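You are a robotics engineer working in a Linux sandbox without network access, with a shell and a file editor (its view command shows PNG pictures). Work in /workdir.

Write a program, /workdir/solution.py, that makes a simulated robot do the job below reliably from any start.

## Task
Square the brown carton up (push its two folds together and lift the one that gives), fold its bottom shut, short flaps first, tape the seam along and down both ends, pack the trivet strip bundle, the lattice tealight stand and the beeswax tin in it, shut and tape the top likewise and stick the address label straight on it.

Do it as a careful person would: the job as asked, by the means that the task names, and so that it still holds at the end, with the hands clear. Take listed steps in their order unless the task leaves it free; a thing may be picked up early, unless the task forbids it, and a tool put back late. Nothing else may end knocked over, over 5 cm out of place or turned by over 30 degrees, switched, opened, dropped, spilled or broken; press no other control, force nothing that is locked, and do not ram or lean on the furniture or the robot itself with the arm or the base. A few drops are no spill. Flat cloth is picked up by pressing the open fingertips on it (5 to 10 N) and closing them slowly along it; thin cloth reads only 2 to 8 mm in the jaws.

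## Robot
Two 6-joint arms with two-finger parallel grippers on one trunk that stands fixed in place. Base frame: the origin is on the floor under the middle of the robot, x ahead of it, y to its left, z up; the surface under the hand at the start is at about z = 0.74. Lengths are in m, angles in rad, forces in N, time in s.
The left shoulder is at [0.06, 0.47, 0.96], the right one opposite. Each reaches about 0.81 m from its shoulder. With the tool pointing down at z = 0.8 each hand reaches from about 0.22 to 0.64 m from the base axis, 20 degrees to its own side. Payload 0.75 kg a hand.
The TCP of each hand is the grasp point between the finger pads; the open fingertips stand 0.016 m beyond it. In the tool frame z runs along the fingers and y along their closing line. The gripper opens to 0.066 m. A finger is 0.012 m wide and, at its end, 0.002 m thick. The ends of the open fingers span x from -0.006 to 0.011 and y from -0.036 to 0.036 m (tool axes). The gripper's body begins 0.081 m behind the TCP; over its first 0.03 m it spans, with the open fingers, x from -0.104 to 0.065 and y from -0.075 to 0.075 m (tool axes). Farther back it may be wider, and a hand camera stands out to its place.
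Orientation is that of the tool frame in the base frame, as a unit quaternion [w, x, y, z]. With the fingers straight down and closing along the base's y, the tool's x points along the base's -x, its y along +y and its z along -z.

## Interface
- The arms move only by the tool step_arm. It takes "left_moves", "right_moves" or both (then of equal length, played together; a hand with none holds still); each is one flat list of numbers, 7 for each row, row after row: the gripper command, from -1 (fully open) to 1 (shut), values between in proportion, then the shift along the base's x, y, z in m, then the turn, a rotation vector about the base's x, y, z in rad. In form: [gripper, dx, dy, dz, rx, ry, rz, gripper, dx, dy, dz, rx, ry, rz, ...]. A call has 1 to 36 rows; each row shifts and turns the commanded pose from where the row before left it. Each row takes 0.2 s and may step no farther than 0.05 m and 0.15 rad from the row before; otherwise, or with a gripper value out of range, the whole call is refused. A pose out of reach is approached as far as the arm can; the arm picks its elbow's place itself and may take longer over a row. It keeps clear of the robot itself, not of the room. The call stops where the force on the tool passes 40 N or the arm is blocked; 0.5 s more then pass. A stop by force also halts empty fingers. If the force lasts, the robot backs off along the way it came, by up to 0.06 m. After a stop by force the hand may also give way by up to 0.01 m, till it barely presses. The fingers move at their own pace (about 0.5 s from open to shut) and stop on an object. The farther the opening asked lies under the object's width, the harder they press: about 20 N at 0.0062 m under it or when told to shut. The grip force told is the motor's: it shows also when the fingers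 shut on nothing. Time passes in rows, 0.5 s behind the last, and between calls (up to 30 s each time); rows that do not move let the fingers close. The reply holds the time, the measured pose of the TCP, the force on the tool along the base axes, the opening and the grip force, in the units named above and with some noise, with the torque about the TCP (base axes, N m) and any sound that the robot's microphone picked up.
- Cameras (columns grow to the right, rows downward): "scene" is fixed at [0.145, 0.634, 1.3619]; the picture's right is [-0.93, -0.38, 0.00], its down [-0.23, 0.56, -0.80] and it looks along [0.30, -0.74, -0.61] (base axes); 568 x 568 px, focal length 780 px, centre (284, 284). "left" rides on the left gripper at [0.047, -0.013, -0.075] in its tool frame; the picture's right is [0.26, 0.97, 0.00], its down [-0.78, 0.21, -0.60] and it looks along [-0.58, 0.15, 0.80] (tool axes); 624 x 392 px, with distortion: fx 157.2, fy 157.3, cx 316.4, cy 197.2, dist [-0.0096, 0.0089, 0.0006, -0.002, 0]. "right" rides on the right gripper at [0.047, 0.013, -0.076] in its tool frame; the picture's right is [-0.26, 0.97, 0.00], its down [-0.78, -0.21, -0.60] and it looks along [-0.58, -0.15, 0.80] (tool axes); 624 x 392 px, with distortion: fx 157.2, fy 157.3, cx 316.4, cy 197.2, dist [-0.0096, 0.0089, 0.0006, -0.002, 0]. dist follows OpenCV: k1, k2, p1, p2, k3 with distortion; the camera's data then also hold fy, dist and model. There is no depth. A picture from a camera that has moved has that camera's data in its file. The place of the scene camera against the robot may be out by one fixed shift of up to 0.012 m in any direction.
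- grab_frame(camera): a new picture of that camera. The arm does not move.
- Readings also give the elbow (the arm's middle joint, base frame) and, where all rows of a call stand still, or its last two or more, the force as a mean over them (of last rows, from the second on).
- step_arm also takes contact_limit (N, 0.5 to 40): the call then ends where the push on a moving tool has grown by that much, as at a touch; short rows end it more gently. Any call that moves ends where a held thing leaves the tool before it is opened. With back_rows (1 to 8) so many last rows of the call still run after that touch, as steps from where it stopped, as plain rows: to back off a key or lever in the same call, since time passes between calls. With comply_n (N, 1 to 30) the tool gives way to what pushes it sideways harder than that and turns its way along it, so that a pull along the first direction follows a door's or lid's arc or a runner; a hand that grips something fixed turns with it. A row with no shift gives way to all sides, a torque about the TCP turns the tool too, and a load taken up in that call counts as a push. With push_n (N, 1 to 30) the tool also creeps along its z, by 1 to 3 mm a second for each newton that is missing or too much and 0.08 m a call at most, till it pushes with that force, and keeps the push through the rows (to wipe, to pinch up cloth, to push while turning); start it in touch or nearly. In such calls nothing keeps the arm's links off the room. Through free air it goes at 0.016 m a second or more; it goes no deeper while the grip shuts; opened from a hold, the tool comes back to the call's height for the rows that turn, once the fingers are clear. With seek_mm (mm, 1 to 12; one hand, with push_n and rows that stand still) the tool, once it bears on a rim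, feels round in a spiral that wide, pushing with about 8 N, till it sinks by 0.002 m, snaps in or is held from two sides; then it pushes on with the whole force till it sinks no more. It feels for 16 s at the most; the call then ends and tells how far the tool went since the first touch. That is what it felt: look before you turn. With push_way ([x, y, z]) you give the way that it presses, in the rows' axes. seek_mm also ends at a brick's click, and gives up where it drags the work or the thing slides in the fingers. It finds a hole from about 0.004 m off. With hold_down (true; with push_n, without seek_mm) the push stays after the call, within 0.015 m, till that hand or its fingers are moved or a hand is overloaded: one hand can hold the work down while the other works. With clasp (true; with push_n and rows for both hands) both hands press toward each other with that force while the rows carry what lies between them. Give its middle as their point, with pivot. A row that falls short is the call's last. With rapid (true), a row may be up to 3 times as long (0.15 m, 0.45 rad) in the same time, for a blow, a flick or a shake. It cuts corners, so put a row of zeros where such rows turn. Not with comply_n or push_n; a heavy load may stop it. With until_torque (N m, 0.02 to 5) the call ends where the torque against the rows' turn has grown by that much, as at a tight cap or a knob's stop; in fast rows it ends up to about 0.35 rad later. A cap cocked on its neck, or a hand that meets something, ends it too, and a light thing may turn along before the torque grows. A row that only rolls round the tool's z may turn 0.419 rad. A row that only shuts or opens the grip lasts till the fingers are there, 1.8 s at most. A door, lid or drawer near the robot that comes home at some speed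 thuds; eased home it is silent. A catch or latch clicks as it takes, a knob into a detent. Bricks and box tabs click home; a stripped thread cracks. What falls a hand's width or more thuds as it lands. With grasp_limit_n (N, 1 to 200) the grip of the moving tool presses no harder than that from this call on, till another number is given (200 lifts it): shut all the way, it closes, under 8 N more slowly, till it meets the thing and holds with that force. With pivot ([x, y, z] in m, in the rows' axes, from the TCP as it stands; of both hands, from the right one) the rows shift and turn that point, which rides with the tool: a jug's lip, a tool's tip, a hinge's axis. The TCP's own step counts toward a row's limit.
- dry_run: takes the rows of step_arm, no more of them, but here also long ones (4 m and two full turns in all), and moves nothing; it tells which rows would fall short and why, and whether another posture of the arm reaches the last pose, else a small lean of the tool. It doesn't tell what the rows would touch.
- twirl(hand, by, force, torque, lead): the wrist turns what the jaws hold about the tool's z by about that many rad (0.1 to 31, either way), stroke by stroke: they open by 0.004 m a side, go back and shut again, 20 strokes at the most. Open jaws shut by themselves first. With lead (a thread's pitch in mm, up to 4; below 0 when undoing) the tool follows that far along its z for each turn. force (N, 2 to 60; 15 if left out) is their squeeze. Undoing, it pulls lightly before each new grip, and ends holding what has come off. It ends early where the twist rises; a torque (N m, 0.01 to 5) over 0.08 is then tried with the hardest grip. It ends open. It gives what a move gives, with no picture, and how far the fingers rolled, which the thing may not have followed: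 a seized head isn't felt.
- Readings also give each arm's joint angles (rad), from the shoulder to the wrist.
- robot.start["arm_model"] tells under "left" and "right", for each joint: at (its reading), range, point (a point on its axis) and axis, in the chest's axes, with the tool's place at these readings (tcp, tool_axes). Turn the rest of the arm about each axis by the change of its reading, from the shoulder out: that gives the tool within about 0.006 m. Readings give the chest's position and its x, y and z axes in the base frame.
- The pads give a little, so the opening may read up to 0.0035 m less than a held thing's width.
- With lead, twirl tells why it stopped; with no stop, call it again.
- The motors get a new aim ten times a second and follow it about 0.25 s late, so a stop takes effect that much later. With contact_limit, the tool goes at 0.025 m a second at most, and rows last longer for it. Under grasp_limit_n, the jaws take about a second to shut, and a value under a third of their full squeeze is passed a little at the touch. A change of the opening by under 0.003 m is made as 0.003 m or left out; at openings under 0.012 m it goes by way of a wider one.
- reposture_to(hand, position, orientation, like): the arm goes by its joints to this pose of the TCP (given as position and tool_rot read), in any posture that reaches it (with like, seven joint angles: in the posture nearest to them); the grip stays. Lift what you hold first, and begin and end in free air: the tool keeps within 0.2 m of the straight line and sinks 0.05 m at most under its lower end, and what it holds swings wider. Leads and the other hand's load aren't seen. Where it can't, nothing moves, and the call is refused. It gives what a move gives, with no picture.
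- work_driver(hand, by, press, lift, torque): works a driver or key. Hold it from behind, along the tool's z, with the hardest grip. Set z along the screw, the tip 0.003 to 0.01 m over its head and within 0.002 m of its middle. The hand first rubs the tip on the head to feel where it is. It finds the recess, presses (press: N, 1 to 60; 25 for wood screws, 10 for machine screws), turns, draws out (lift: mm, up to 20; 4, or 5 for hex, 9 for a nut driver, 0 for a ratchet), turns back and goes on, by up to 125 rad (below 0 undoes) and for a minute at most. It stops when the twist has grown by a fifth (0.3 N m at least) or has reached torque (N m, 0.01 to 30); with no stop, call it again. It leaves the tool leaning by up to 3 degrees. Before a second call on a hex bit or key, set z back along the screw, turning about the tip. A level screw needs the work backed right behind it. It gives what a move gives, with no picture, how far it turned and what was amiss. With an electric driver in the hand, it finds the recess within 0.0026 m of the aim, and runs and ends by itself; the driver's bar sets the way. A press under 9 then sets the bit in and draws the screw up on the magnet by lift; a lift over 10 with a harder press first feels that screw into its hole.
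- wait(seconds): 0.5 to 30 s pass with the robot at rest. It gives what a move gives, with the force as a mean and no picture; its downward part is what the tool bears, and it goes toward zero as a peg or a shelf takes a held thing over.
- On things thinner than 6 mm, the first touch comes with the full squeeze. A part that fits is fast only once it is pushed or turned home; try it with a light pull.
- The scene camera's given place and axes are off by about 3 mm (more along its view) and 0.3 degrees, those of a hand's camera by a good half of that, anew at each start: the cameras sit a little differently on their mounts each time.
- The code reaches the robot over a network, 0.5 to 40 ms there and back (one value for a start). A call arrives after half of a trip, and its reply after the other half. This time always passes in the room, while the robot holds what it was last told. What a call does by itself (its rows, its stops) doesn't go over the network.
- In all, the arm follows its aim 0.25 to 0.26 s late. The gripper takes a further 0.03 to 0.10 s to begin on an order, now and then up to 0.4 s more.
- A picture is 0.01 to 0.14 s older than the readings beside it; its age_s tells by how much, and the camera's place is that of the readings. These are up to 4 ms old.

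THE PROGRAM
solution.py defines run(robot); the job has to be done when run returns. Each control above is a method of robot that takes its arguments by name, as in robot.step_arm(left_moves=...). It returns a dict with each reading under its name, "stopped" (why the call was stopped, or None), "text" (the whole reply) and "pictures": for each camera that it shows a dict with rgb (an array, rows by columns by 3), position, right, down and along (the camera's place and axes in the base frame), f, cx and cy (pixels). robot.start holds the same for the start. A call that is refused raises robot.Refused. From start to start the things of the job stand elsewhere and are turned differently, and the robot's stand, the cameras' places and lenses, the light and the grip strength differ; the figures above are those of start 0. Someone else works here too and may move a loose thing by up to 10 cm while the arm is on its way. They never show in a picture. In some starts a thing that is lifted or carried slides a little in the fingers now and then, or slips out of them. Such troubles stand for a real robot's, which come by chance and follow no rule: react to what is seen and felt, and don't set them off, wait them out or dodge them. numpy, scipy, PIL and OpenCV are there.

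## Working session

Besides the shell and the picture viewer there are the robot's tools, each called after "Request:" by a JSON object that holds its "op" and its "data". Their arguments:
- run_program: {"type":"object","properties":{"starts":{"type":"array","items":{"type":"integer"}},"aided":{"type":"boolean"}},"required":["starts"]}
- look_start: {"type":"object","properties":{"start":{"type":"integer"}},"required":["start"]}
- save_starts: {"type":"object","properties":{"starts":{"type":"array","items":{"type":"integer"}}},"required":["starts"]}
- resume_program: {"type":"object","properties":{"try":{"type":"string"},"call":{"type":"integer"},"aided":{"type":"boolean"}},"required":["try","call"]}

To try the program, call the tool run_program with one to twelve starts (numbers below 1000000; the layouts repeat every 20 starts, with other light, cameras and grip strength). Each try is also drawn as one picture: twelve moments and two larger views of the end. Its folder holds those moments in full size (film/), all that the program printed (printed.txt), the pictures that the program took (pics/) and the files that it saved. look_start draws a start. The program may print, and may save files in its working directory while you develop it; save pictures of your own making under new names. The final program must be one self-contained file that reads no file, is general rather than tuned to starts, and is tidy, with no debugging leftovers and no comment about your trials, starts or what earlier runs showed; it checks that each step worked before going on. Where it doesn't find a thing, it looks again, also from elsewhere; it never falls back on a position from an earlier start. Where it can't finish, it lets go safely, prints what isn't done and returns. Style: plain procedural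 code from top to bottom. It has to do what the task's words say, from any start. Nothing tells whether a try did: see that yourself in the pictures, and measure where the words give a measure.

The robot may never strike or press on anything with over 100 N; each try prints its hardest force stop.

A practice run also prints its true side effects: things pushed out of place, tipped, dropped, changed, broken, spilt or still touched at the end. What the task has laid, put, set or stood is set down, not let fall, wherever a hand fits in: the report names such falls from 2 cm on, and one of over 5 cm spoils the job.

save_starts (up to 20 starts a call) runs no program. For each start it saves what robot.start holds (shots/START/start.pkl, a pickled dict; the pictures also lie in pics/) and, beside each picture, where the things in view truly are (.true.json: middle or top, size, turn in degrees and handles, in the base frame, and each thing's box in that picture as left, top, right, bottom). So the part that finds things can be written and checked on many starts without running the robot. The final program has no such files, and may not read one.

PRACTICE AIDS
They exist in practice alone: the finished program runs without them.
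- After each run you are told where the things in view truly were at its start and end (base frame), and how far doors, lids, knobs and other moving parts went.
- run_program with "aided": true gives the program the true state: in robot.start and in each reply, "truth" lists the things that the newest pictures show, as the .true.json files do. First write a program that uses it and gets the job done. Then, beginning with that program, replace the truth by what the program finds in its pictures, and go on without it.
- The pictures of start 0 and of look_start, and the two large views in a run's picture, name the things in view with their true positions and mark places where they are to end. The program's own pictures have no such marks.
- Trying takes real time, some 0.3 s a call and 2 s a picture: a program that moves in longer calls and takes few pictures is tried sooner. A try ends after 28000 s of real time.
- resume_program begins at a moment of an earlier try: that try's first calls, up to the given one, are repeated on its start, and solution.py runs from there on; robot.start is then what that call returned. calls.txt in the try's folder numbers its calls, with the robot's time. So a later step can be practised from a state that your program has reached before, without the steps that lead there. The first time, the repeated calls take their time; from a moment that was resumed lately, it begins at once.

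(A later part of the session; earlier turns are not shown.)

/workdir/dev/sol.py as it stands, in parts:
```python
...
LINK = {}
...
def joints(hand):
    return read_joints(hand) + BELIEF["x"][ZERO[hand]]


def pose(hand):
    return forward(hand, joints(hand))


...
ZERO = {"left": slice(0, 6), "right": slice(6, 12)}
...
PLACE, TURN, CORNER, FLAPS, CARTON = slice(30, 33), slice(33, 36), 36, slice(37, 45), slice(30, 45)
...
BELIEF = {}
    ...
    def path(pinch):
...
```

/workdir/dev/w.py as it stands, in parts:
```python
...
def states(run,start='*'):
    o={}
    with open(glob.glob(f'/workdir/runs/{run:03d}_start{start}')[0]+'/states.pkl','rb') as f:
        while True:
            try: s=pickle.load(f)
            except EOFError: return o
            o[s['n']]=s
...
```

Request:
{"op": "run_program", "data": {"starts": [41,46,47,50,32,25], "aided": true}}

```text
start 41: the program ran to its end; ended at 1401 s after 722 calls; force stops 0; side effects: none; picture: runs/086_start41/film.png
truly, at the start (base frame, m): brown carton middle [0.283, -0.157, 0.742], turned -102.0 degrees; trivet strip bundle middle [0.407, 0.162, 0.749], turned 38.0 degrees; brown carton inside top [0.24, -0.148, 0.813], turned -102.0 degrees; lattice tealight stand middle [0.403, 0.044, 0.76], turned 45.0 degrees; beeswax tin middle [0.232, 0.049, 0.75], turned -67.0 degrees; address label middle [0.539, 0.097, 0.815], turned -96.0 degrees; brown carton left wall middle [0.291, -0.123, 0.748], turned to 2.0 degrees (shut 90.0, open 0.0); brown carton left top flap middle [0.371, -0.141, 0.748], turned to 0.0 degrees (shut 90.0, open 0.0); brown carton front top flap middle [0.367, -0.176, 0.742], turned to 0.0 degrees (shut 90.0, open 0.0); brown carton left bottom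 flap middle [0.21, -0.105, 0.748], turned to 0.0 degrees (shut 90.0, open 0.0); brown carton back wall middle [0.253, -0.294, 0.751], turned to 178.0 degrees (shut 90.0, open 0.0); brown carton front bottom flap middle [0.199, -0.139, 0.742], turned to 0.0 degrees (shut 90.0, open 0.0); brown carton back top flap middle [0.337, -0.313, 0.751], turned to 0.0 degrees (shut 90.0, open 0.0); brown carton back bottom flap middle [0.169, -0.275, 0.751], turned to 0.0 degrees (shut 90.0, open 0.0); leaflet middle [0.57, -0.262, 0.873], turned -91.0 degrees; label feeder middle [0.565, 0.095, 0.777], turned -96.0 degrees
truly, at the end (base frame, m): brown carton middle [0.403, -0.169, 0.792], turned -87.0 degrees; address label middle [0.361, -0.171, 0.845], turned -178.0 degrees; red tape gun middle [0.433, -0.602, 0.769], turned 1.0 degrees; brown carton right top flap middle [0.335, -0.244, 0.839], turned to 90.0 degrees (shut 90.0, open 0.0); brown carton right wall middle [0.337, -0.28, 0.792], turned to 89.3 degrees (shut 90.0, open 0.0); leaflet middle [0.572, -0.262, 0.873], turned -91.0 degrees; brown carton front top flap middle [0.368, -0.17, 0.843], turned to 90.3 degrees (shut 90.0, open 0.0); brown carton back top flap middle [0.295, -0.176, 0.843], turned to 90.3 degrees (shut 90.0, open 0.0); brown carton back wall middle [0.26, -0.177, 0.792], turned to 90.7 degrees (shut 90.0, open 0.0); brown carton left top flap middle [0.328, -0.102, 0.839], turned to 90.0 degrees (shut 90.0, open 0.0)
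truly, parts that move: brown carton left wall turns from 90 (shut) to 0 (open) degrees: 2 at the start, 2 to 135 on the way, 89.3 at the end; brown carton left top flap turns from 90 (shut) to 0 (open) degrees: 0 at the start, 0 to 139.8 on the way, 90 at the end; brown carton front top flap turns from 90 (shut) to 0 (open) degrees: 0 at the start, -98.8 to 90.3 on the way, 90.3 at the end; brown carton left bottom flap turns from 90 (shut) to 0 (open) degrees: 0 at the start, 0 to 140.2 on the way, 89.7 at the end; brown carton back wall turns from 90 (shut) to 0 (open) degrees: 178 at the start, 45 to 178 on the way, 90.7 at the end; brown carton front bottom flap turns from 90 (shut) to 0 (open) degrees: 0 at the start, -0.8 to 90.3 on the way, 90 at the end; brown carton back top flap turns from 90 (shut) to 0 (open) degrees: 0 at the start, -94.9 to 90.3 on the way, 90.3 at the end; brown carton back bottom flap turns from 90 (shut) to 0 (open) degrees: 0 at the start, 0 to 90.4 on the way, 90 at the end

start 46: the program ran to its end; ended at 657 s after 334 calls; force stops 0; side effects: none; picture: runs/086_start46/film.png
truly, at the start (base frame, m): brown carton middle [0.382, -0.193, 0.742], turned -68.0 degrees; trivet strip bundle middle [0.341, 0.129, 0.749], turned 110.0 degrees; brown carton inside top [0.34, -0.209, 0.813], turned -68.0 degrees; lattice tealight stand middle [0.515, -0.025, 0.76], turned 95.0 degrees; beeswax tin middle [0.338, 0.01, 0.75], turned 103.0 degrees; address label middle [0.494, 0.19, 0.815], turned -90.0 degrees; brown carton back wall middle [0.433, -0.323, 0.751], turned to 178.0 degrees (shut 90.0, open 0.0); brown carton back bottom flap middle [0.353, -0.354, 0.751], turned to 0.0 degrees (shut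 90.0, open 0.0); brown carton front bottom flap middle [0.301, -0.224, 0.742], turned to 0.0 degrees (shut 90.0, open 0.0); brown carton left wall middle [0.369, -0.16, 0.748], turned to 2.0 degrees (shut 90.0, open 0.0); brown carton left bottom flap middle [0.292, -0.19, 0.748], turned to 0.0 degrees (shut 90.0, open 0.0); brown carton back top flap middle [0.513, -0.291, 0.751], turned to 0.0 degrees (shut 90.0, open 0.0); brown carton front top flap middle [0.462, -0.161, 0.742], turned to 0.0 degrees (shut 90.0, open 0.0); brown carton left top flap middle [0.446, -0.13, 0.748], turned to 0.0 degrees (shut 90.0, open 0.0); label feeder middle [0.52, 0.19, 0.777], turned -90.0 degrees; red tape gun middle [0.476, -0.491, 0.769], turned 13.0 degrees
truly, at the end (base frame, m): trivet strip bundle middle [0.341, 0.129, 0.749], turned 110.0 degrees; brown carton inside top [0.381, -0.146, 0.813], turned 180.0 degrees; lattice tealight stand middle [0.516, 0.001, 0.76], turned 134.0 degrees; beeswax tin middle [0.41, 0.04, 0.75], turned 164.0 degrees; address label middle [0.494, 0.19, 0.815], turned -90.0 degrees; red tape gun middle [0.476, -0.491, 0.769], turned 13.0 degrees; brown carton front top flap middle [0.381, -0.277, 0.742], turned to 0.0 degrees (shut 90.0, open 0.0); brown carton left top flap middle [0.416, -0.273, 0.748], turned to 0.3 degrees (shut 90.0, open 0.0); label feeder middle [0.52, 0.19, 0.777], turned -90.0 degrees; brown carton back top flap middle [0.241, -0.277, 0.75], turned to 0.3 degrees (shut 90.0, open 0.0); brown carton back bottom flap middle [0.241, -0.104, 0.751], turned to 0.0 degrees (shut 90.0, open 0.0); brown carton front bottom flap middle [0.381, -0.104, 0.742], turned to 0.0 degrees (shut 90.0, open 0.0); brown carton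 left bottom flap middle [0.416, -0.108, 0.748], turned to 0.1 degrees (shut 90.0, open 0.0); brown carton left wall middle [0.416, -0.191, 0.748], turned to 2.0 degrees (shut 90.0, open 0.0); brown carton back wall middle [0.241, -0.19, 0.751], turned to 178.0 degrees (shut 90.0, open 0.0)
truly, parts that move: brown carton back wall turns from 90 (shut) to 0 (open) degrees: 178 at the start, 178 to 178 on the way, 178 at the end; brown carton back bottom flap turns from 90 (shut) to 0 (open) degrees: 0 at the start, 0 to 0 on the way, 0 at the end; brown carton front bottom flap turns from 90 (shut) to 0 (open) degrees: 0 at the start, 0 to 0 on the way, 0 at the end; brown carton left wall turns from 90 (shut) to 0 (open) degrees: 2 at the start, 2 to 2 on the way, 2 at the end; brown carton left bottom flap turns from 90 (shut) to 0 (open) degrees: 0 at the start, 0 to 0.1 on the way, 0.1 at the end; brown carton back top flap turns from 90 (shut) to 0 (open) degrees: 0 at the start, 0 to 0.3 on the way, 0.3 at the end; brown carton front top flap turns from 90 (shut) to 0 (open) degrees: 0 at the start, 0 to 0 on the way, 0 at the end; brown carton left top flap turns from 90 (shut) to 0 (open) degrees: 0 at the start, 0 to 0.4 on the way, 0.3 at the end

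start 47: the program ran to its end; ended at 627 s after 341 calls; force stops 0; side effects: none; picture: runs/086_start47/film.png
truly, at the start (base frame, m): brown carton middle [0.418, -0.23, 0.742], turned -76.0 degrees; trivet strip bundle middle [0.403, -0.016, 0.749], turned -155.0 degrees; brown carton inside top [0.374, -0.241, 0.813], turned -76.0 degrees; lattice tealight stand middle [0.612, -0.034, 0.76], turned -63.0 degrees; beeswax tin middle [0.298, 0.088, 0.75], turned -9.0 degrees; address label middle [0.449, 0.116, 0.815], turned -91.0 degrees; brown carton back wall middle [0.451, -0.366, 0.751], turned to 178.0 degrees (shut 90.0, open 0.0); brown carton back bottom flap middle [0.367, -0.387, 0.751], turned to 0.0 degrees (shut 90.0, open 0.0); brown carton back top flap middle [0.535, -0.346, 0.751], turned to 0.0 degrees (shut 90.0, open 0.0); label feeder middle [0.475, 0.115, 0.777], turned -91.0 degrees; brown carton front bottom flap middle [0.334, -0.251, 0.742], turned to 0.0 degrees (shut 90.0, open 0.0); brown carton left wall middle [0.409, -0.196, 0.748], turned to 2.0 degrees (shut 90.0, open 0.0); brown carton front top flap middle [0.502, -0.21, 0.742], turned to 0.0 degrees (shut 90.0, open 0.0); brown carton left bottom flap middle [0.329, -0.216, 0.748], turned to 0.0 degrees (shut 90.0, open 0.0); brown carton left top flap middle [0.49, -0.177, 0.748], turned to 0.0 degrees (shut 90.0, open 0.0); red tape gun middle [0.469, -0.632, 0.769], turned 7.0 degrees
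truly, at the end (base frame, m): trivet strip bundle middle [0.307, 0.187, 0.749], turned 0.0 degrees; brown carton inside top [0.403, -0.214, 0.813], turned 176.0 degrees; lattice tealight stand middle [0.488, 0.011, 0.76], turned 1.0 degrees; beeswax tin middle [0.298, 0.088, 0.75], turned -9.0 degrees; address label middle [0.449, 0.116, 0.815], turned -91.0 degrees; red tape gun middle [0.469, -0.632, 0.769], turned 7.0 degrees; brown carton front top flap middle [0.394, -0.345, 0.742], turned to 0.0 degrees (shut 90.0, open 0.0); brown carton left top flap middle [0.429, -0.343, 0.748], turned to 0.0 degrees (shut 90.0, open 0.0); brown carton back top flap middle [0.254, -0.335, 0.751], turned to 0.0 degrees (shut 90.0, open 0.0); label feeder middle [0.475, 0.115, 0.777], turned -91.0 degrees; brown carton left wall middle [0.435, -0.261, 0.748], turned to 2.0 degrees (shut 90.0, open 0.0); brown carton back wall middle [0.26, -0.249, 0.751], turned to 178.0 degrees (shut 90.0, open 0.0); brown carton left bottom flap middle [0.44, -0.179, 0.748], turned to 0.0 degrees (shut 90.0, open 0.0); brown carton front bottom flap middle [0.406, -0.172, 0.742], turned to 0.0 degrees (shut 90.0, open 0.0)
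truly, parts that move: brown carton back wall turns from 90 (shut) to 0 (open) degrees: 178 at the start, 178 to 178 on the way, 178 at the end; brown carton back bottom flap turns from 90 (shut) to 0 (open) degrees: 0 at the start, 0 to 0.5 on the way, 0.4 at the end; brown carton back top flap turns from 90 (shut) to 0 (open) degrees: 0 at the start, 0 to 0 on the way, 0 at the end; brown carton front bottom flap turns from 90 (shut) to 0 (open) degrees: 0 at the start, 0 to 0 on the way, 0 at the end; brown carton left wall turns from 90 (shut) to 0 (open) degrees: 2 at the start, 2 to 2 on the way, 2 at the end; brown carton front top flap turns from 90 (shut) to 0 (open) degrees: 0 at the start, 0 to 0 on the way, 0 at the end; brown carton left bottom flap turns from 90 (shut) to 0 (open) degrees: 0 at the start, 0 to 0 on the way, 0 at the end; brown carton left top flap turns from 90 (shut) to 0 (open) degrees: 0 at the start, 0 to 0 on the way, 0 at the end

start 50: the program ran to its end; ended at 997 s after 494 calls; force stops 0; side effects: none; picture: runs/086_start50/film.png
truly, at the start (base frame, m): brown carton middle [0.418, -0.13, 0.742], turned 89.0 degrees; trivet strip bundle middle [0.376, 0.225, 0.749], turned -73.0 degrees; brown carton inside top [0.462, -0.131, 0.813], turned 89.0 degrees; lattice tealight stand middle [0.257, 0.16, 0.76], turned -104.0 degrees; beeswax tin middle [0.263, 0.266, 0.75], turned 165.0 degrees; address label middle [0.49, 0.25, 0.815], turned -90.0 degrees; brown carton front top flap middle [0.331, -0.129, 0.742], turned to 0.0 degrees (shut 90.0, open 0.0); brown carton left top flap middle [0.335, -0.164, 0.748], turned to 0.0 degrees (shut 90.0, open 0.0); brown carton back top flap middle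 [0.334, 0.011, 0.751], turned to 0.0 degrees (shut 90.0, open 0.0); brown carton left wall middle [0.417, -0.165, 0.748], turned to 2.0 degrees (shut 90.0, open 0.0); brown carton back wall middle [0.42, 0.01, 0.751], turned to 178.0 degrees (shut 90.0, open 0.0); brown carton left bottom flap middle [0.5, -0.167, 0.748], turned to 0.0 degrees (shut 90.0, open 0.0); brown carton front bottom flap middle [0.504, -0.132, 0.742], turned to 0.0 degrees (shut 90.0, open 0.0); brown carton back bottom flap middle [0.506, 0.008, 0.751], turned to 0.0 degrees (shut 90.0, open 0.0); label feeder middle [0.516, 0.25, 0.777], turned -90.0 degrees; leaflet middle [0.704, -0.12, 0.873], turned -90.0 degrees
truly, at the end (base frame, m): brown carton middle [0.25, -0.111, 0.792], turned 89.0 degrees; trivet strip bundle middle [0.285, 0.083, 0.749], turned -90.0 degrees; brown carton inside top [0.322, -0.113, 0.748], turned 89.0 degrees; lattice tealight stand middle [0.263, 0.205, 0.76], turned 1.0 degrees; beeswax tin middle [0.343, 0.102, 0.75], turned -104.0 degrees; address label middle [0.49, 0.25, 0.815], turned -90.0 degrees; brown carton right top flap middle [0.324, -0.005, 0.875], turned to 0.0 degrees (shut 90.0, open 0.0); brown carton left top flap middle [0.321, -0.219, 0.875], turned to 0.3 degrees (shut 90.0, open 0.0); brown carton right wall middle [0.324, -0.005, 0.792], turned to 89.4 degrees (shut 90.0, open 0.0); brown carton front top flap middle [0.223, -0.111, 0.866], turned to -49.9 degrees (shut 90.0, open 0.0); brown carton back top flap middle [0.424, -0.113, 0.862], turned to -57.7 degrees (shut 90.0, open 0.0); brown carton left wall middle [0.321, -0.219, 0.792], turned to 89.4 degrees (shut 90.0, open 0.0); red tape gun middle [0.435, -0.457, 0.769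], turned 12.0 degrees; brown carton right bottom flap middle [0.324, -0.041, 0.746], turned to 89.8 degrees (shut 90.0, open 0.0); brown carton back wall middle [0.394, -0.112, 0.792], turned to 90.6 degrees (shut 90.0, open 0.0); brown carton left bottom flap middle [0.321, -0.183, 0.746], turned to 89.8 degrees (shut 90.0, open 0.0)
truly, parts that move: brown carton front top flap turns from 90 (shut) to 0 (open) degrees: 0 at the start, -85.1 to 3.4 on the way, -49.9 at the end; brown carton left top flap turns from 90 (shut) to 0 (open) degrees: 0 at the start, 0 to 0.4 on the way, 0.3 at the end; brown carton back top flap turns from 90 (shut) to 0 (open) degrees: 0 at the start, -97.5 to 1.6 on the way, -57.7 at the end; brown carton left wall turns from 90 (shut) to 0 (open) degrees: 2 at the start, 2 to 135 on the way, 89.4 at the end; brown carton back wall turns from 90 (shut) to 0 (open) degrees: 178 at the start, 45 to 178 on the way, 90.6 at the end; brown carton left bottom flap turns from 90 (shut) to 0 (open) degrees: 0 at the start, 0 to 140.5 on the way, 89.8 at the end; brown carton front bottom flap turns from 90 (shut) to 0 (open) degrees: 0 at the start, 0 to 90.4 on the way, 90.2 at the end; brown carton back bottom flap turns from 90 (shut) to 0 (open) degrees: 0 at the start, -0.9 to 90.4 on the way, 90.2 at the end

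start 32: the program ran to its end; ended at 392 s after 190 calls; force stops 4, the hardest at 54 N; side effects: none; picture: runs/086_start32/film.png
truly, at the start (base frame, m): brown carton middle [0.364, -0.141, 0.742], turned -100.0 degrees; trivet strip bundle middle [0.266, 0.237, 0.749], turned 9.0 degrees; brown carton inside top [0.321, -0.134, 0.813], turned -100.0 degrees; lattice tealight stand middle [0.446, 0.078, 0.76], turned -22.0 degrees; beeswax tin middle [0.318, 0.063, 0.75], turned 94.0 degrees; address label middle [0.44, 0.2, 0.815], turned -90.0 degrees; brown carton left bottom flap middle [0.289, -0.092, 0.748], turned to 0.0 degrees (shut 90.0, open 0.0); brown carton left wall middle [0.37, -0.107, 0.748], turned to 2.0 degrees (shut 90.0, open 0.0); brown carton front bottom flap middle [0.279, -0.126, 0.742], turned to 0.0 degrees (shut 90.0, open 0.0); brown carton back bottom flap middle [0.256, -0.264, 0.751], turned to 0.0 degrees (shut 90.0, open 0.0); brown carton back wall middle [0.341, -0.279, 0.751], turned to 178.0 degrees (shut 90.0, open 0.0); brown carton left top flap middle [0.452, -0.121, 0.748], turned to 0.0 degrees (shut 90.0, open 0.0); brown carton front top flap middle [0.45, -0.156, 0.742], turned to 0.0 degrees (shut 90.0, open 0.0); brown carton right bottom flap middle [0.253, -0.3, 0.744], turned to -0.0 degrees (shut 90.0, open 0.0); brown carton right wall middle [0.335, -0.314, 0.744], turned to 2.0 degrees (shut 90.0, open 0.0); label feeder middle [0.466, 0.2, 0.777], turned -90.0 degrees
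truly, at the end (base frame, m): brown carton middle [0.328, -0.119, 0.742], turned -99.0 degrees; trivet strip bundle middle [0.266, 0.237, 0.749], turned 9.0 degrees; brown carton inside top [0.284, -0.112, 0.813], turned -99.0 degrees; lattice tealight stand middle [0.446, 0.078, 0.76], turned -22.0 degrees; beeswax tin middle [0.28, 0.043, 0.75], turned 66.0 degrees; address label middle [0.44, 0.2, 0.815], turned -90.0 degrees; red tape gun middle [0.369, -0.506, 0.769], turned 10.0 degrees; brown carton right top flap middle [0.384, -0.304, 0.744], turned to 0.0 degrees (shut 90.0, open 0.0); brown carton back top flap middle [0.393, -0.27, 0.751], turned to 0.0 degrees (shut 90.0, open 0.0); label feeder middle [0.466, 0.2, 0.777], turned -90.0 degrees; brown carton right wall middle [0.302, -0.292, 0.744], turned to 2.0 degrees (shut 90.0, open 0.0); brown carton back wall middle [0.307, -0.257, 0.751], turned to 178.0 degrees (shut 90.0, open 0.0); brown carton right bottom flap middle [0.221, -0.279, 0.744], turned to 0.0 degrees (shut 90.0, open 0.0); brown carton left wall middle [0.334, -0.084, 0.748], turned to 2.0 degrees (shut 90.0, open 0.0); brown carton left bottom flap middle [0.252, -0.072, 0.748], turned to 0.3 degrees (shut 90.0, open 0.0); brown carton back bottom flap middle [0.222, -0.244, 0.751], turned to 0.0 degrees (shut 90.0, open 0.0)
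truly, parts that move: brown carton left bottom flap turns from 90 (shut) to 0 (open) degrees: 0 at the start, 0 to 0.3 on the way, 0.3 at the end; brown carton left wall turns from 90 (shut) to 0 (open) degrees: 2 at the start, 2 to 2 on the way, 2 at the end; brown carton front bottom flap turns from 90 (shut) to 0 (open) degrees: 0 at the start, 0 to 0 on the way, 0 at the end; brown carton back bottom flap turns from 90 (shut) to 0 (open) degrees: 0 at the start, 0 to 0 on the way, 0 at the end; brown carton back wall turns from 90 (shut) to 0 (open) degrees: 178 at the start, 178 to 178 on the way, 178 at the end; brown carton left top flap turns from 90 (shut) to 0 (open) degrees: 0 at the start, 0 to 0 on the way, 0 at the end; brown carton front top flap turns from 90 (shut) to 0 (open) degrees: 0 at the start, 0 to 0 on the way, 0 at the end; brown carton right bottom flap turns from 90 (shut) to 0 (open) degrees: -0 at the start, -0 to -0 on the way, 0 at the end

start 25: the program ran to its end; ended at 176 s after 83 calls; force stops 0; side effects: none; picture: runs/086_start25/film.png
truly, at the start (base frame, m): brown carton middle [0.272, -0.1, 0.742], turned -79.0 degrees; trivet strip bundle middle [0.411, 0.157, 0.749], turned 84.0 degrees; brown carton inside top [0.228, -0.108, 0.813], turned -79.0 degrees; lattice tealight stand middle [0.438, 0.007, 0.76], turned 8.0 degrees; beeswax tin middle [0.339, 0.096, 0.75], turned -4.0 degrees; address label middle [0.526, 0.139, 0.815], turned -73.0 degrees; brown carton back top flap middle [0.382, -0.221, 0.751], turned to 0.0 degrees (shut 90.0, open 0.0); brown carton back wall middle [0.297, -0.237, 0.751], turned to 178.0 degrees (shut 90.0, open 0.0); brown carton right top flap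 middle [0.385, -0.256, 0.744], turned to -0.0 degrees (shut 90.0, open 0.0); brown carton right wall middle [0.304, -0.272, 0.744], turned to 2.0 degrees (shut 90.0, open 0.0); brown carton front top flap middle [0.357, -0.084, 0.742], turned to 0.0 degrees (shut 90.0, open 0.0); brown carton left top flap middle [0.346, -0.05, 0.748], turned to 0.0 degrees (shut 90.0, open 0.0); label feeder middle [0.551, 0.147, 0.777], turned -73.0 degrees; brown carton left wall middle [0.265, -0.065, 0.748], turned to 2.0 degrees (shut 90.0, open 0.0); brown carton back bottom flap middle [0.213, -0.253, 0.751], turned to 0.0 degrees (shut 90.0, open 0.0); brown carton right bottom flap middle [0.223, -0.287, 0.744], turned to -0.0 degrees (shut 90.0, open 0.0)
truly, at the end (base frame, m): trivet strip bundle middle [0.411, 0.157, 0.749], turned 84.0 degrees; brown carton inside top [0.27, -0.111, 0.813], turned -93.0 degrees; lattice tealight stand middle [0.439, 0.013, 0.76], turned 2.0 degrees; beeswax tin middle [0.339, 0.096, 0.75], turned -4.0 degrees; address label middle [0.526, 0.139, 0.815], turned -73.0 degrees; brown carton back top flap middle [0.394, -0.23, 0.831], turned to 0.0 degrees (shut 90.0, open 0.0); brown carton back wall middle [0.308, -0.224, 0.831], turned to 142.3 degrees (shut 90.0, open 0.0); brown carton right top flap middle [0.387, -0.28, 0.785], turned to -0.0 degrees (shut 90.0, open 0.0); brown carton right wall middle [0.305, -0.275, 0.785], turned to 37.7 degrees (shut 90.0, open 0.0); brown carton back bottom flap middle [0.222, -0.219, 0.831], turned to 0.0 degrees (shut 90.0, open 0.0); brown carton right bottom flap middle [0.223, -0.27, 0.785], turned to -0.0 degrees (shut 90.0, open 0.0); brown carton left wall middle [0.317, -0.063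, 0.788], turned to 37.7 degrees (shut 90.0, open 0.0); red tape gun middle [0.421, -0.54, 0.769], turned 26.0 degrees; brown carton left top flap middle [0.4, -0.068, 0.788], turned to 0.2 degrees (shut 90.0, open 0.0); brown carton left bottom flap middle [0.235, -0.058, 0.788], turned to 0.0 degrees (shut 90.0, open 0.0); label feeder middle [0.551, 0.147, 0.777], turned -73.0 degrees
truly, parts that move: brown carton back top flap turns from 90 (shut) to 0 (open) degrees: 0 at the start, 0 to 0 on the way, 0 at the end; brown carton back wall turns from 90 (shut) to 0 (open) degrees: 178 at the start, 91.8 to 178 on the way, 142.3 at the end; brown carton right top flap turns from 90 (shut) to 0 (open) degrees: -0 at the start, -0 to -0 on the way, -0 at the end; brown carton right wall turns from 90 (shut) to 0 (open) degrees: 2 at the start, 2 to 88.2 on the way, 37.7 at the end; brown carton front top flap turns from 90 (shut) to 0 (open) degrees: 0 at the start, 0 to 0 on the way, 0 at the end; brown carton left top flap turns from 90 (shut) to 0 (open) degrees: 0 at the start, 0 to 0.2 on the way, 0.2 at the end; brown carton left wall turns from 90 (shut) to 0 (open) degrees: 2 at the start, 2 to 88.2 on the way, 37.7 at the end; brown carton back bottom flap turns from 90 (shut) to 0 (open) degrees: 0 at the start, 0 to 0 on the way, 0 at the end
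```

```bash
cd /workdir; dev/s
```

```text
086_start25 5 marks; last: drag call 39 t 91.9
    open_folds n=64 (0.321 -0.195 0.813) yaw -90 c 83 f -0 0 0 0 0 0 -0 0 | err 1 -27 27 a 3.2 c 45
    Trying again, as the carton is not to be seen where it should be.
     RETRY at call 64 [('open_folds', 1471), ('look', 1005)]
    look_from_above n=75 (0.321 -0.195 0.813) yaw -90 c 83 f -0 0 0 0 0 0 -0 0 | err 1 -27 27 a 3.2 c 45
    Stopped, as the carton is not to be seen where it should be. Not done: square the carton up, fold the bottom shut, tape the bottom, turn the carton over, pack the goods, fold the top shut, tape the top, stick the label on.
     RETRY at call 75 [('square_up', 2113), ('insist', 2102), ('look_from_above', 1015), ('look', 1005)]
086_start32 8 marks; last: drag call 177 t 363.9
     put left tin from [0.316 0.066 0.762] to [0.283 0.069 0.762] LOST
    MARK search_for:tin call 55 t 130.1
     STOP 103 step_arm stopped in row 5 (right hand): the force on the tool passed its limit at 46 N (the readings are from after the stop); the commanded pose is now the measured one []
    Trying again, as a move was cut short (stopped in row 5 (right hand): the force on the tool passed its limit at 46 N (the readings are from after the stop); the commanded pose is now the measured one).
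     RETRY at call 103 [('open_folds', 1442), ('go', 324), ('play', 314), ('follow', 288), ('send', 265)]
     STOP 129 step_arm stopped in row 5 (right hand): the force on the tool passed its limit at 49 N (the readings are from after the stop); the commanded pose is now the measured one []
    Trying again, as a move was cut short (stopped in row 5 (right hand): the force on the tool passed its limit at 49 N (the readings are from after the stop); the commanded pose is now the measured one).
     RETRY at call 129 [('open_folds', 1442), ('go', 324), ('play', 314), ('follow', 288), ('send', 265)]
     STOP 155 step_arm stopped in row 5 (right hand): the force on the tool passed its limit at 54 N (the readings are from after the stop); the commanded pose is now the measured one []
    Trying again, as a move was cut short (stopped in row 5 (right hand): the force on the tool passed its limit at 54 N (the readings are from after the stop); the commanded pose is now the measured one).
     RETRY at call 155 [('open_folds', 1442), ('go', 324), ('play', 314), ('follow', 288), ('send', 265)]
     STOP 182 step_arm stopped in row 5 (right hand): the force on the tool passed its limit at 53 N (the readings are from after the stop); the commanded pose is now the measured one []
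    Stopped, as a move was cut short (stopped in row 5 (right hand): the force on the tool passed its limit at 53 N (the readings are from after the stop); the commanded pose is now the measured one). Not done: square the carton up, f
     RETRY at call 182 [('square_up', 2113), ('insist', 2103), ('open_folds', 1442), ('go', 324), ('play', 314), ('follow', 288), ('send', 265)]
086_start41 33 marks; last: stick_label call 714 t 1389.9
086_start46 4 marks; last: make_room call 67 t 139.6
    Trying again, as the flat carton would not slide into place.
     RETRY at call 121 [('open_folds', 1432), ('drag', 1417)]
    Trying again, as the flat carton would not slide into place.
     RETRY at call 187 [('open_folds', 1432), ('drag', 1417)]
    Trying again, as the flat carton would not slide into place.
     RETRY at call 257 [('open_folds', 1432), ('drag', 1417)]
    drag n=310 (0.319 -0.192 0.749) yaw -180 c 2 f -5 0 3 -1 -1 1 4 1 | err -1 -3 3 a 1.3 c 0 f0=0
    Stopped, as the flat carton would not slide into place. Not done: square the carton up, fold the bottom shut, tape the bottom, turn the carton over, pack the goods, fold the top shut, tape the top, stick the label on.
     RETRY at call 326 [('square_up', 2113), ('insist', 2103), ('open_folds', 1432), ('drag', 1417)]
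086_start47 4 marks; last: make_room call 79 t 166.0
    Trying again, as the flat carton would not slide into place.
     RETRY at call 134 [('open_folds', 1432), ('drag', 1417)]
    Trying again, as the flat carton would not slide into place.
     RETRY at call 201 [('open_folds', 1432), ('drag', 1417)]
    Trying again, as the flat carton would not slide into place.
     RETRY at call 267 [('open_folds', 1432), ('drag', 1417)]
    Stopped, as the flat carton would not slide into place. Not done: square the carton up, fold the bottom shut, tape the bottom, turn the carton over, pack the goods, fold the top shut, tape the top, stick the label on.
     RETRY at call 333 [('square_up', 2113), ('insist', 2103), ('open_folds', 1432), ('drag', 1417)]
086_start50 59 marks; last: carry:stand -> False call 486 t 984.8
    drag n=70 (0.412 -0.055 0.746) yaw 90 c 2 f -0 0 -0 -0 0 0 0 0 | err -6 2 -1 a 0.3 c 0
    Trying again, as the trivet cannot be brought into the carton.
     RETRY at call 450 [('pack', 1953)]
    Trying again, as the trivet cannot be brought into the carton.
     RETRY at call 462 [('pack', 1953)]
    Trying again, as the trivet cannot be brought into the carton.
     RETRY at call 474 [('pack', 1953)]
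    Stopped, as the trivet cannot be brought into the carton. Not done: pack the goods, fold the top shut, tape the top, stick the label on.
     RETRY at call 486 [('fill', 2142), ('insist', 2103), ('pack', 1953)]
```

View /workdir/runs/086_start41/film.png

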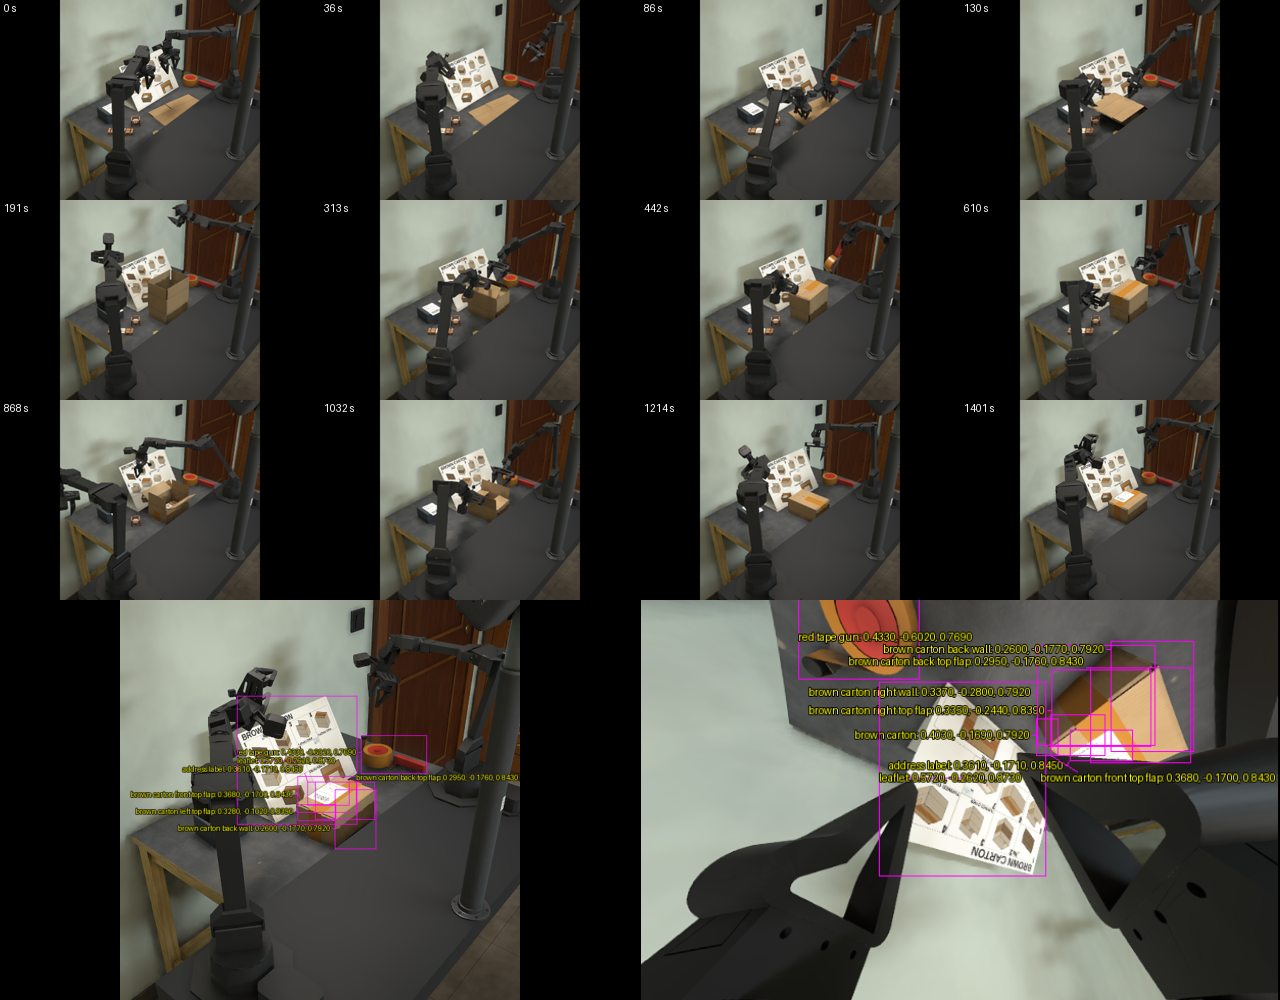

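```bash
cd /workdir; grep -h "^drag" runs/086_start46/printed.txt | head -14 | cut -c1-130; echo; grep -h "^drag" runs/086_start47/printed.txt | head -12| cut -c1-130; echo;  grep -h "^drag" runs/086_start41/printed.txt | cut -c1-130; echo; grep -v "^\.\|^ *$" runs/086_start25/printed.txt | cut -c1-200 | head -40
```

```text
drag n=70 (0.419 -0.253 0.746) yaw -68 c 2 f 0 0 0 0 0 0 0 -0 | err -0 2 -1 a 0.5 c 0
drag n=76 (0.399 -0.224 0.746) yaw -109 c 2 f -0 0 0 0 0 0 -0 -0 | err -1 0 -1 a 0.6 c 0
drag n=79 (0.401 -0.224 0.746) yaw -110 c 2 f -0 0 0 0 0 0 -0 -0 | err 1 0 -1 a 1.0 c 0
drag n=85 (0.380 -0.240 0.746) yaw -141 c 2 f -0 0 1 0 0 0 -0 -0 | err 0 -1 -0 a 0.9 c 0
drag n=88 (0.381 -0.240 0.747) yaw -141 c 2 f -0 0 1 0 0 0 -0 -0 | err 2 -1 0 a 1.3 c 0
drag n=94 (0.356 -0.247 0.747) yaw -165 c 2 f -0 0 1 -0 0 0 -1 -0 | err -0 -2 0 a 1.1 c 0
drag n=97 (0.359 -0.248 0.747) yaw -165 c 2 f -0 0 1 -0 0 0 -1 -0 | err 2 -3 0 a 1.4 c 0
drag n=103 (0.331 -0.204 0.747) yaw -169 c 2 f -0 0 1 -0 0 0 -1 -0 | err 0 -3 1 a 1.1 c 0
drag n=106 (0.333 -0.204 0.746) yaw -169 c 2 f -0 0 1 -0 0 0 -1 -0 | err 3 -4 -0 a 1.4 c 0
drag n=112 (0.328 -0.197 0.746) yaw -172 c 2 f -0 0 2 -1 0 0 -1 0 | err 2 -4 -0 a 1.2 c 0
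drag n=115 (0.329 -0.198 0.746) yaw -172 c 2 f -0 0 2 -1 0 0 -1 0 | err 3 -4 -0 a 1.4 c 0
drag n=121 (0.325 -0.197 0.746) yaw -175 c 2 f -1 0 2 -1 0 0 -1 0 | err 3 -4 -1 a 1.3 c 0
drag n=135 (0.324 -0.196 0.747) yaw -175 c 2 f -1 0 2 -1 1 -0 -0 1 | err 2 -3 0 a 0.8 c 0
drag n=141 (0.325 -0.195 0.746) yaw -176 c 2 f -1 0 2 -1 1 -0 -0 1 | err 2 -3 -0 a 1.1 c 0

drag n=82 (0.428 -0.296 0.746) yaw -76 c 2 f 0 -0 0 0 -0 0 -0 -0 | err 0 -0 -1 a 0.4 c 0
drag n=88 (0.413 -0.314 0.746) yaw -133 c 2 f 0 -0 0 0 -0 0 -0 -0 | err -2 -1 -0 a 0.2 c 0
drag n=91 (0.412 -0.314 0.746) yaw -133 c 2 f 0 0 0 0 -0 0 0 -0 | err -3 0 -1 a 0.4 c 0
drag n=97 (0.388 -0.331 0.746) yaw -158 c 2 f 0 0 -0 0 -0 0 0 -0 | err -3 0 -0 a 0.3 c 0
drag n=100 (0.388 -0.330 0.745) yaw -158 c 2 f 0 0 -0 0 -0 0 0 -0 | err -2 1 -1 a 0.7 c 0
drag n=106 (0.346 -0.318 0.746) yaw -177 c 2 f 0 0 -1 0 -0 0 0 -0 | err -1 -0 0 a 0.7 c 0
drag n=109 (0.347 -0.319 0.747) yaw -178 c 2 f 0 0 -1 0 -0 0 0 -0 | err -1 -1 0 a 0.9 c 0
drag n=115 (0.330 -0.265 0.747) yaw 176 c 2 f 0 0 -1 -0 -0 0 1 -0 | err -1 -2 0 a 1.2 c 0
drag n=119 (0.330 -0.264 0.748) yaw 176 c 2 f -0 0 -1 -0 -0 0 0 -1 | err -1 -1 1 a 0.5 c 0
drag n=125 (0.324 -0.255 0.748) yaw 177 c 2 f -0 0 -1 -1 -0 0 0 -1 | err -1 -0 2 a 0.9 c 0
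drag n=128 (0.324 -0.257 0.748) yaw 177 c 2 f -0 0 -0 -1 0 0 0 -1 | err -1 -2 2 a 0.6 c 0
drag n=134 (0.325 -0.254 0.749) yaw 177 c 2 f -0 0 -0 -1 -0 0 0 -1 | err -1 0 3 a 1.0 c 0

drag n=32 (0.263 -0.227 0.746) yaw -103 c 2 f 0 0 0 0 0 0 0 -0 | err 0 0 -1 a 0.3 c 0
drag n=39 (0.319 -0.232 0.747) yaw -91 c 2 f -0 0 0 0 0 0 -0 -0 | err 0 1 0 a 0.5 c 0

align [ 7. -0.  0.] 0.3 worst 0.0014
MARK find_everything call 28 t 55.0
MARK carry:trivet -> False call 28 t 55.0
MARK carry:trivet -> False call 28 t 55.0
MARK make_room call 28 t 55.0
drag n=32 (0.293 -0.166 0.746) yaw -79 c 2 f -0 0 0 0 0 0 -0 0 | err 0 0 0 a 0.3 c 0
drag n=39 (0.321 -0.256 0.746) yaw -90 c 2 f -0 0 0 0 0 0 -0 -0 | err 1 -0 0 a 0.3 c 0
MARK drag call 39 t 91.9
open_folds n=43 (0.322 -0.256 0.745) yaw -90 c 2 f -0 0 0 0 0 0 -0 0 | err 2 0 -1 a 0.2 c 0
   height [('left', np.float64(0.2)), ('right', np.float64(6.7))]
   fold 10 [('left', np.float64(0.1), np.float64(-3.5)), ('right', np.float64(6.9), np.float64(-1.6))]
   fold 14 [('left', np.float64(0.1), np.float64(-2.5)), ('right', np.float64(19.5), np.float64(-2.1))]
   arc 12 [('left', array([-0., -0.,  0.])), ('right', array([-5., -0.,  1.]))]
   arc 20 [('left', array([0., 0., 0.])), ('right', array([-3., -3., -1.]))]
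   arc 35 [('left', array([0., 0., 0.])), ('right', array([-3., -1., -0.]))]
   arc 50 [('left', array([0., 0., 0.])), ('right', array([-4., -3., -1.]))]
   arc 65 [('left', array([0., 0., 0.])), ('right', array([ 0., -2.,  1.]))]
   arc 80 [('left', array([0., 0., 0.])), ('right', array([ 1., -2.,  2.]))]
open_folds n=64 (0.321 -0.195 0.813) yaw -90 c 83 f -0 0 0 0 0 0 -0 0 | err 1 -27 27 a 3.2 c 45
Trying again, as the carton is not to be seen where it should be.
   RETRY at call 64 [('open_folds', 1471), ('look', 1005)]
look_from_above n=75 (0.321 -0.195 0.813) yaw -90 c 83 f -0 0 0 0 0 0 -0 0 | err 1 -27 27 a 3.2 c 45
Stopped, as the carton is not to be seen where it should be. Not done: square the carton up, fold the bottom shut, tape the bottom, turn the carton over, pack the goods, fold the top shut, tape the to
   RETRY at call 75 [('square_up', 2113), ('insist', 2102), ('look_from_above', 1015), ('look', 1005)]
```

```bash
cd /workdir; for s in 41 42 46 47 50 53; do echo $s; grep -h "^drag" runs/085_start$s/printed.txt | cut -c1-60; done; echo; grep -h "^drag" runs/086_start50/printed.txt runs/086_start32/printed.txt | cut -c1-60; python3 - <<'EOF'
import sys; sys.path.insert(0,'/workdir/dev')
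from w import *
S=states(85,46)
for n in sorted(S):
    if 66<n<80:
        s=S[n]; print(n,s['ARM']['right']['p'].round(3),s['ARM']['right']['push'],s['ARM']['right']['gap'],s['ARM']['right']['R'][:,1].round(2),s['ARM']['right']['R'][:,2].round(2),s['BELIEF']['x'][PLACE].round(3))
S=states(86,46)
for n in sorted(S):
    if 69<n<78:
        s=S[n]; LINK['reading']=s['reading']; BELIEF.update(s['BELIEF']); print(n,s['ARM']['right']['p'].round(3),pose('right')[0].round(3),s['ARM']['right']['push'],s['ARM']['right']['gap'],s['reading']['right_force'])
EOF
```

```text
41
drag n=30 (0.263 -0.228 0.746) yaw -102 c 2 f 0 0 0 0 0 0 0 
drag n=36 (0.316 -0.223 0.746) yaw -94 c 2 f -0 0 0 0 0 0 0 
drag n=42 (0.317 -0.226 0.746) yaw -91 c 2 f -0 0 0 0 0 0 -0
42
drag n=30 (0.358 -0.180 0.745) yaw -93 c 2 f 0 0 -0 0 0 0 0 
drag n=36 (0.326 -0.208 0.746) yaw -90 c 2 f 0 0 -0 0 0 0 0 
46
drag n=77 (0.421 -0.254 0.745) yaw -69 c 2 f 0 0 0 0 0 0 0 -
drag n=83 (0.339 -0.195 0.746) yaw -72 c 2 f 0 0 0 0 0 0 0 -
drag n=89 (0.333 -0.190 0.745) yaw -72 c 2 f -0 0 -0 0 0 0 0
drag n=95 (0.322 -0.190 0.744) yaw -81 c 2 f 0 0 -0 0 0 0 0 
drag n=101 (0.323 -0.189 0.744) yaw -81 c 2 f 0 0 -1 0 0 0 0
drag n=107 (0.323 -0.189 0.744) yaw -81 c 2 f 0 0 -1 0 0 0 0
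47
50
drag n=69 (0.417 -0.057 0.745) yaw 89 c 2 f -0 0 -0 -0 0 0 0
drag n=75 (0.327 -0.128 0.745) yaw 88 c 2 f -0 0 -0 -0 0 0 0
53
drag n=30 (0.417 -0.192 0.745) yaw -82 c 2 f 0 0 -0 0 0 0 0 
drag n=36 (0.330 -0.247 0.746) yaw -93 c 2 f 0 0 -0 0 0 0 0 
drag n=42 (0.326 -0.247 0.746) yaw -94 c 2 f 0 0 -0 0 0 0 0 
drag n=48 (0.324 -0.248 0.746) yaw -94 c 2 f 0 0 -1 0 0 0 1 
drag n=54 (0.324 -0.248 0.746) yaw -94 c 2 f 0 0 -1 0 0 0 1 
drag n=60 (0.324 -0.248 0.746) yaw -94 c 2 f 0 0 -1 0 0 0 1 

drag n=70 (0.412 -0.055 0.746) yaw 90 c 2 f -0 0 -0 -0 0 0 0
drag n=76 (0.357 -0.112 0.746) yaw 84 c 2 f -0 0 0 -0 0 0 0 
drag n=79 (0.361 -0.111 0.746) yaw 84 c 2 f -0 0 -0 -0 0 0 0
drag n=86 (0.330 -0.127 0.746) yaw 91 c 2 f -0 0 -0 -0 -0 0 
drag n=89 (0.329 -0.127 0.745) yaw 91 c 2 f -0 0 -0 -0 -0 0 
drag n=95 (0.327 -0.128 0.746) yaw 90 c 2 f -0 0 -0 -1 -0 0 
drag n=82 (0.345 -0.208 0.746) yaw -100 c 2 f 0 0 0 0 0 0 -0
drag n=88 (0.336 -0.204 0.746) yaw -115 c 2 f 0 0 0 0 0 0 -0
drag n=91 (0.337 -0.203 0.746) yaw -115 c 2 f 0 0 0 -0 -0 0 
drag n=98 (0.318 -0.184 0.747) yaw -99 c 2 f 0 0 0 -0 -0 0 -
drag n=118 (0.318 -0.184 0.747) yaw -99 c 2 f 0 0 0 -0 0 0 -
drag n=124 (0.317 -0.187 0.746) yaw -100 c 2 f 0 0 1 -0 0 0 
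drag n=144 (0.317 -0.186 0.747) yaw -100 c 2 f 0 0 1 -0 1 1 
drag n=150 (0.317 -0.189 0.746) yaw -101 c 2 f 0 0 1 -0 1 1 
drag n=170 (0.316 -0.189 0.747) yaw -101 c 2 f -0 1 1 -0 2 1
drag n=177 (0.315 -0.186 0.747) yaw -99 c 2 f -0 1 1 -0 2 1 
67 [0.522 0.004 0.85 ] [0. 0. 0.] 0.039999999999999994 [-0.71  0.71  0.  ] [ 0.35  0.35 -0.87] [ 0.419 -0.254  0.746]
68 [0.522 0.004 0.85 ] [0. 0. 0.] 0.039999999999999994 [-0.71  0.71  0.  ] [ 0.35  0.35 -0.87] [ 0.419 -0.254  0.746]
69 [0.522 0.004 0.85 ] [0. 0. 0.] 0.039999999999999994 [-0.71  0.71  0.  ] [ 0.35  0.35 -0.87] [ 0.419 -0.254  0.746]
70 [0.522 0.004 0.788] [0. 0. 0.] 0.039999999999999994 [-0.71  0.71  0.  ] [ 0.35  0.35 -0.87] [ 0.419 -0.254  0.746]
71 [0.522 0.004 0.788] [0. 0. 0.] 0.039999999999999994 [-0.71  0.71  0.  ] [ 0.35  0.35 -0.87] [ 0.419 -0.254  0.746]
72 [0.522 0.004 0.778] [0. 0. 0.] 0.039999999999999994 [-0.71  0.71  0.  ] [ 0.35  0.35 -0.87] [ 0.419 -0.254  0.746]
73 [0.522 0.004 0.778] [0. 0. 0.] 0.062 [-0.71  0.71  0.  ] [ 0.35  0.35 -0.87] [ 0.419 -0.254  0.746]
74 [0.522 0.004 0.96 ] [0. 0. 0.] 0.062 [-0.71  0.71  0.  ] [ 0.35  0.35 -0.87] [ 0.419 -0.254  0.746]
75 [ 0.433 -0.509  1.058] [0. 0. 0.] 0.062 [ 0.11  0.99 -0.  ] [ 0.38 -0.05 -0.92] [ 0.419 -0.254  0.746]
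76 [ 0.425 -0.262  0.918] [0. 0. 0.] 0.066 [-0.37  0.93  0.  ] [ 0.  0. -1.] [ 0.419 -0.254  0.746]
77 [ 0.425 -0.262  0.918] [0. 0. 0.] 0.066 [-0.37  0.93  0.  ] [ 0.  0. -1.] [ 0.421 -0.254  0.745]
78 [ 0.425 -0.262  0.783] [0. 0. 0.] 0.066 [-0.37  0.93  0.  ] [ 0.  0. -1.] [ 0.421 -0.254  0.745]
79 [ 0.425 -0.262  0.768] [ 0.  0. -9.] 0.066 [-0.37  0.93 -0.  ] [-0. -0. -1.] [ 0.421 -0.254  0.745]
70 [ 0.417 -0.344  0.98 ] [ 0.418 -0.344  0.985] [0. 0. 0.] 0.03 [-7.7, -2.7, -3.2]
71 [ 0.417 -0.344  0.781] [ 0.417 -0.342  0.787] [0. 0. 0.] 0.03 [0.2, -0.6, 2.1]
72 [ 0.417 -0.344  0.766] [ 0.412 -0.344  0.765] [ 0.  0. -7.] 0.03 [-2.2, -0.8, 10.6]
73 [ 0.318 -0.28   0.766] [ 0.316 -0.284  0.766] [-0. -0. -7.] 0.03 [6.4, 2.6, -2.8]
74 [ 0.318 -0.28   0.776] [ 0.315 -0.282  0.78 ] [0. 0. 0.] 0.03 [0.8, -0.1, -4.7]
75 [ 0.318 -0.28   0.98 ] [ 0.32  -0.279  0.982] [0. 0. 0.] 0.066 [-0.5, -0.5, -3.9]
76 [ 0.318 -0.28   0.98 ] [ 0.32  -0.279  0.983] [0. 0. 0.] 0.066 [-0.5, -0.5, -3.9]
77 [ 0.318 -0.28   0.98 ] [ 0.32  -0.279  0.984] [0. 0. 0.] 0.066 [-0.1, 0.3, -3.7]
```

```bash
cd /workdir; grep -n "" dev/sol.py | sed -n '1440,1443p'; python3 - <<'EOF'
import sys; sys.path.insert(0,'/workdir/dev')
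from w import *
S=states(86,32)
for n in range(100,105):
    s=S[n]; LINK['reading']=s['reading']; BELIEF.update(s['BELIEF']); print(n,s['ARM']['right']['p'].round(3),pose('right')[0].round(3),s['reading']['right_force'],s['reading']['right_moment'],joints('right').round(2))
print(s['THING'], s['BELIEF']['x'][ZERO['right']])
EOF
ls runs/086_start32/film runs/086_start32/pics | head -80 | tr '\n' ' '; sed -n '100,106p' runs/086_start32/calls.txt | cut -c1-200
```

```text
1440:        raise RuntimeError("the flat carton has been moved")
1441:    go(both(beside, 0.018, TABLE + 0.012))
1442:    go(both(beside, 0.015, TABLE - 0.008), step=0.005, free=False)
1443:    touch = {hand: fingertips(hand)[2] for hand in HANDS}
100 [ 0.284 -0.406  0.883] [ 0.276 -0.406  0.88 ] [2.9, 0.0, 0.9] [0.09, 0.03, 0.01] [-0.27 -0.16  2.59  0.8   0.99 -0.77]
101 [ 0.284 -0.406  0.883] [ 0.277 -0.406  0.88 ] [2.9, 0.0, 0.9] [0.09, 0.03, 0.01] [-0.27 -0.16  2.59  0.8   0.99 -0.77]
102 [ 0.29  -0.386  0.766] [ 0.284 -0.385  0.768] [-3.4, -0.7, 3.9] [0.06, 0.05, -0.01] [-0.17  0.35  2.62  1.31  0.69 -1.39]
103 [ 0.29  -0.383  0.745] [ 0.286 -0.384  0.753] [-2.2, -5.1, 6.5] [0.01, 0.13, 0.04] [-0.18  0.44  2.6   1.39  0.69 -1.51]
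104 [ 0.286 -0.384  0.753] [ 0.286 -0.384  0.753] [-0.4, -2.5, 3.5] [0.12, 0.0, 0.15] [-0.18  0.43  2.6   1.39  0.69 -1.51]
{'trivet': (array([0.264, 0.237, 0.   ]), np.int64(8)), 'stand': (array([0.443, 0.078, 0.   ]), np.int64(0)), 'tin': (array([0.28 , 0.049, 0.   ]), np.float64(-29.999999999999943)), 'label': (array([0.437, 0.199, 0.   ]), np.int64(0)), 'leaflet': (array([ 0.549, -0.17 ,  0.   ]), np.int64(0)), 'gun': (array([ 0.276, -0.537,  0.   ]), np.int64(11))} [-0.0169 -0.0065  0.014   0.0473  0.0062  0.0849]
runs/086_start32/film: 00_0s.png 01_23s.png 02_42s.png 03_53s.png 04_88s.png 05_108s.png 06_146s.png 07_175s.png 08_215s.png 09_263s.png 10_334s.png 11_392s.png  runs/086_start32/pics: 000_left.json 000_left.png 000_right.json 000_right.png 000_scene.json 000_scene.png 004_left.json 004_left.png 006_left.json 006_left.png 009_left.json 009_left.png 011_left.json 011_left.png 014_left.json 014_left.png 015_scene.json 015_scene.png 019_right.json 019_right.png 023_right.json 023_right.png 026_right.json 026_right.png 029_right.json 029_right.png 031_right.json 031_right.png 034_right.json 034_right.png 035_scene.json 035_scene.png 042_left.json 042_left.png 062_left.json 062_left.png 066_left.json 066_left.png 070_left.json 070_left.png 075_left.json 075_left.png 102_right.json 102_right.png 109_right.json 109_right.png 112_left.json 112_left.png 113_right.json 113_right.png 120_left.json 120_left.png 121_right.json 121_right.png 123_left.json 123_left.png 124_right.json 124_right.png 138_left.json 138_left.png 139_right.json 139_right.png 144_right.json 144_right.png 150_right.json 100 211.1 s grab_frame
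101 211.2 s grab_frame
102 214.8 s step_arm
103 216.6 s step_arm
104 218.1 s step_arm
105 220.7 s step_arm
106 222.2 s step_arm
```

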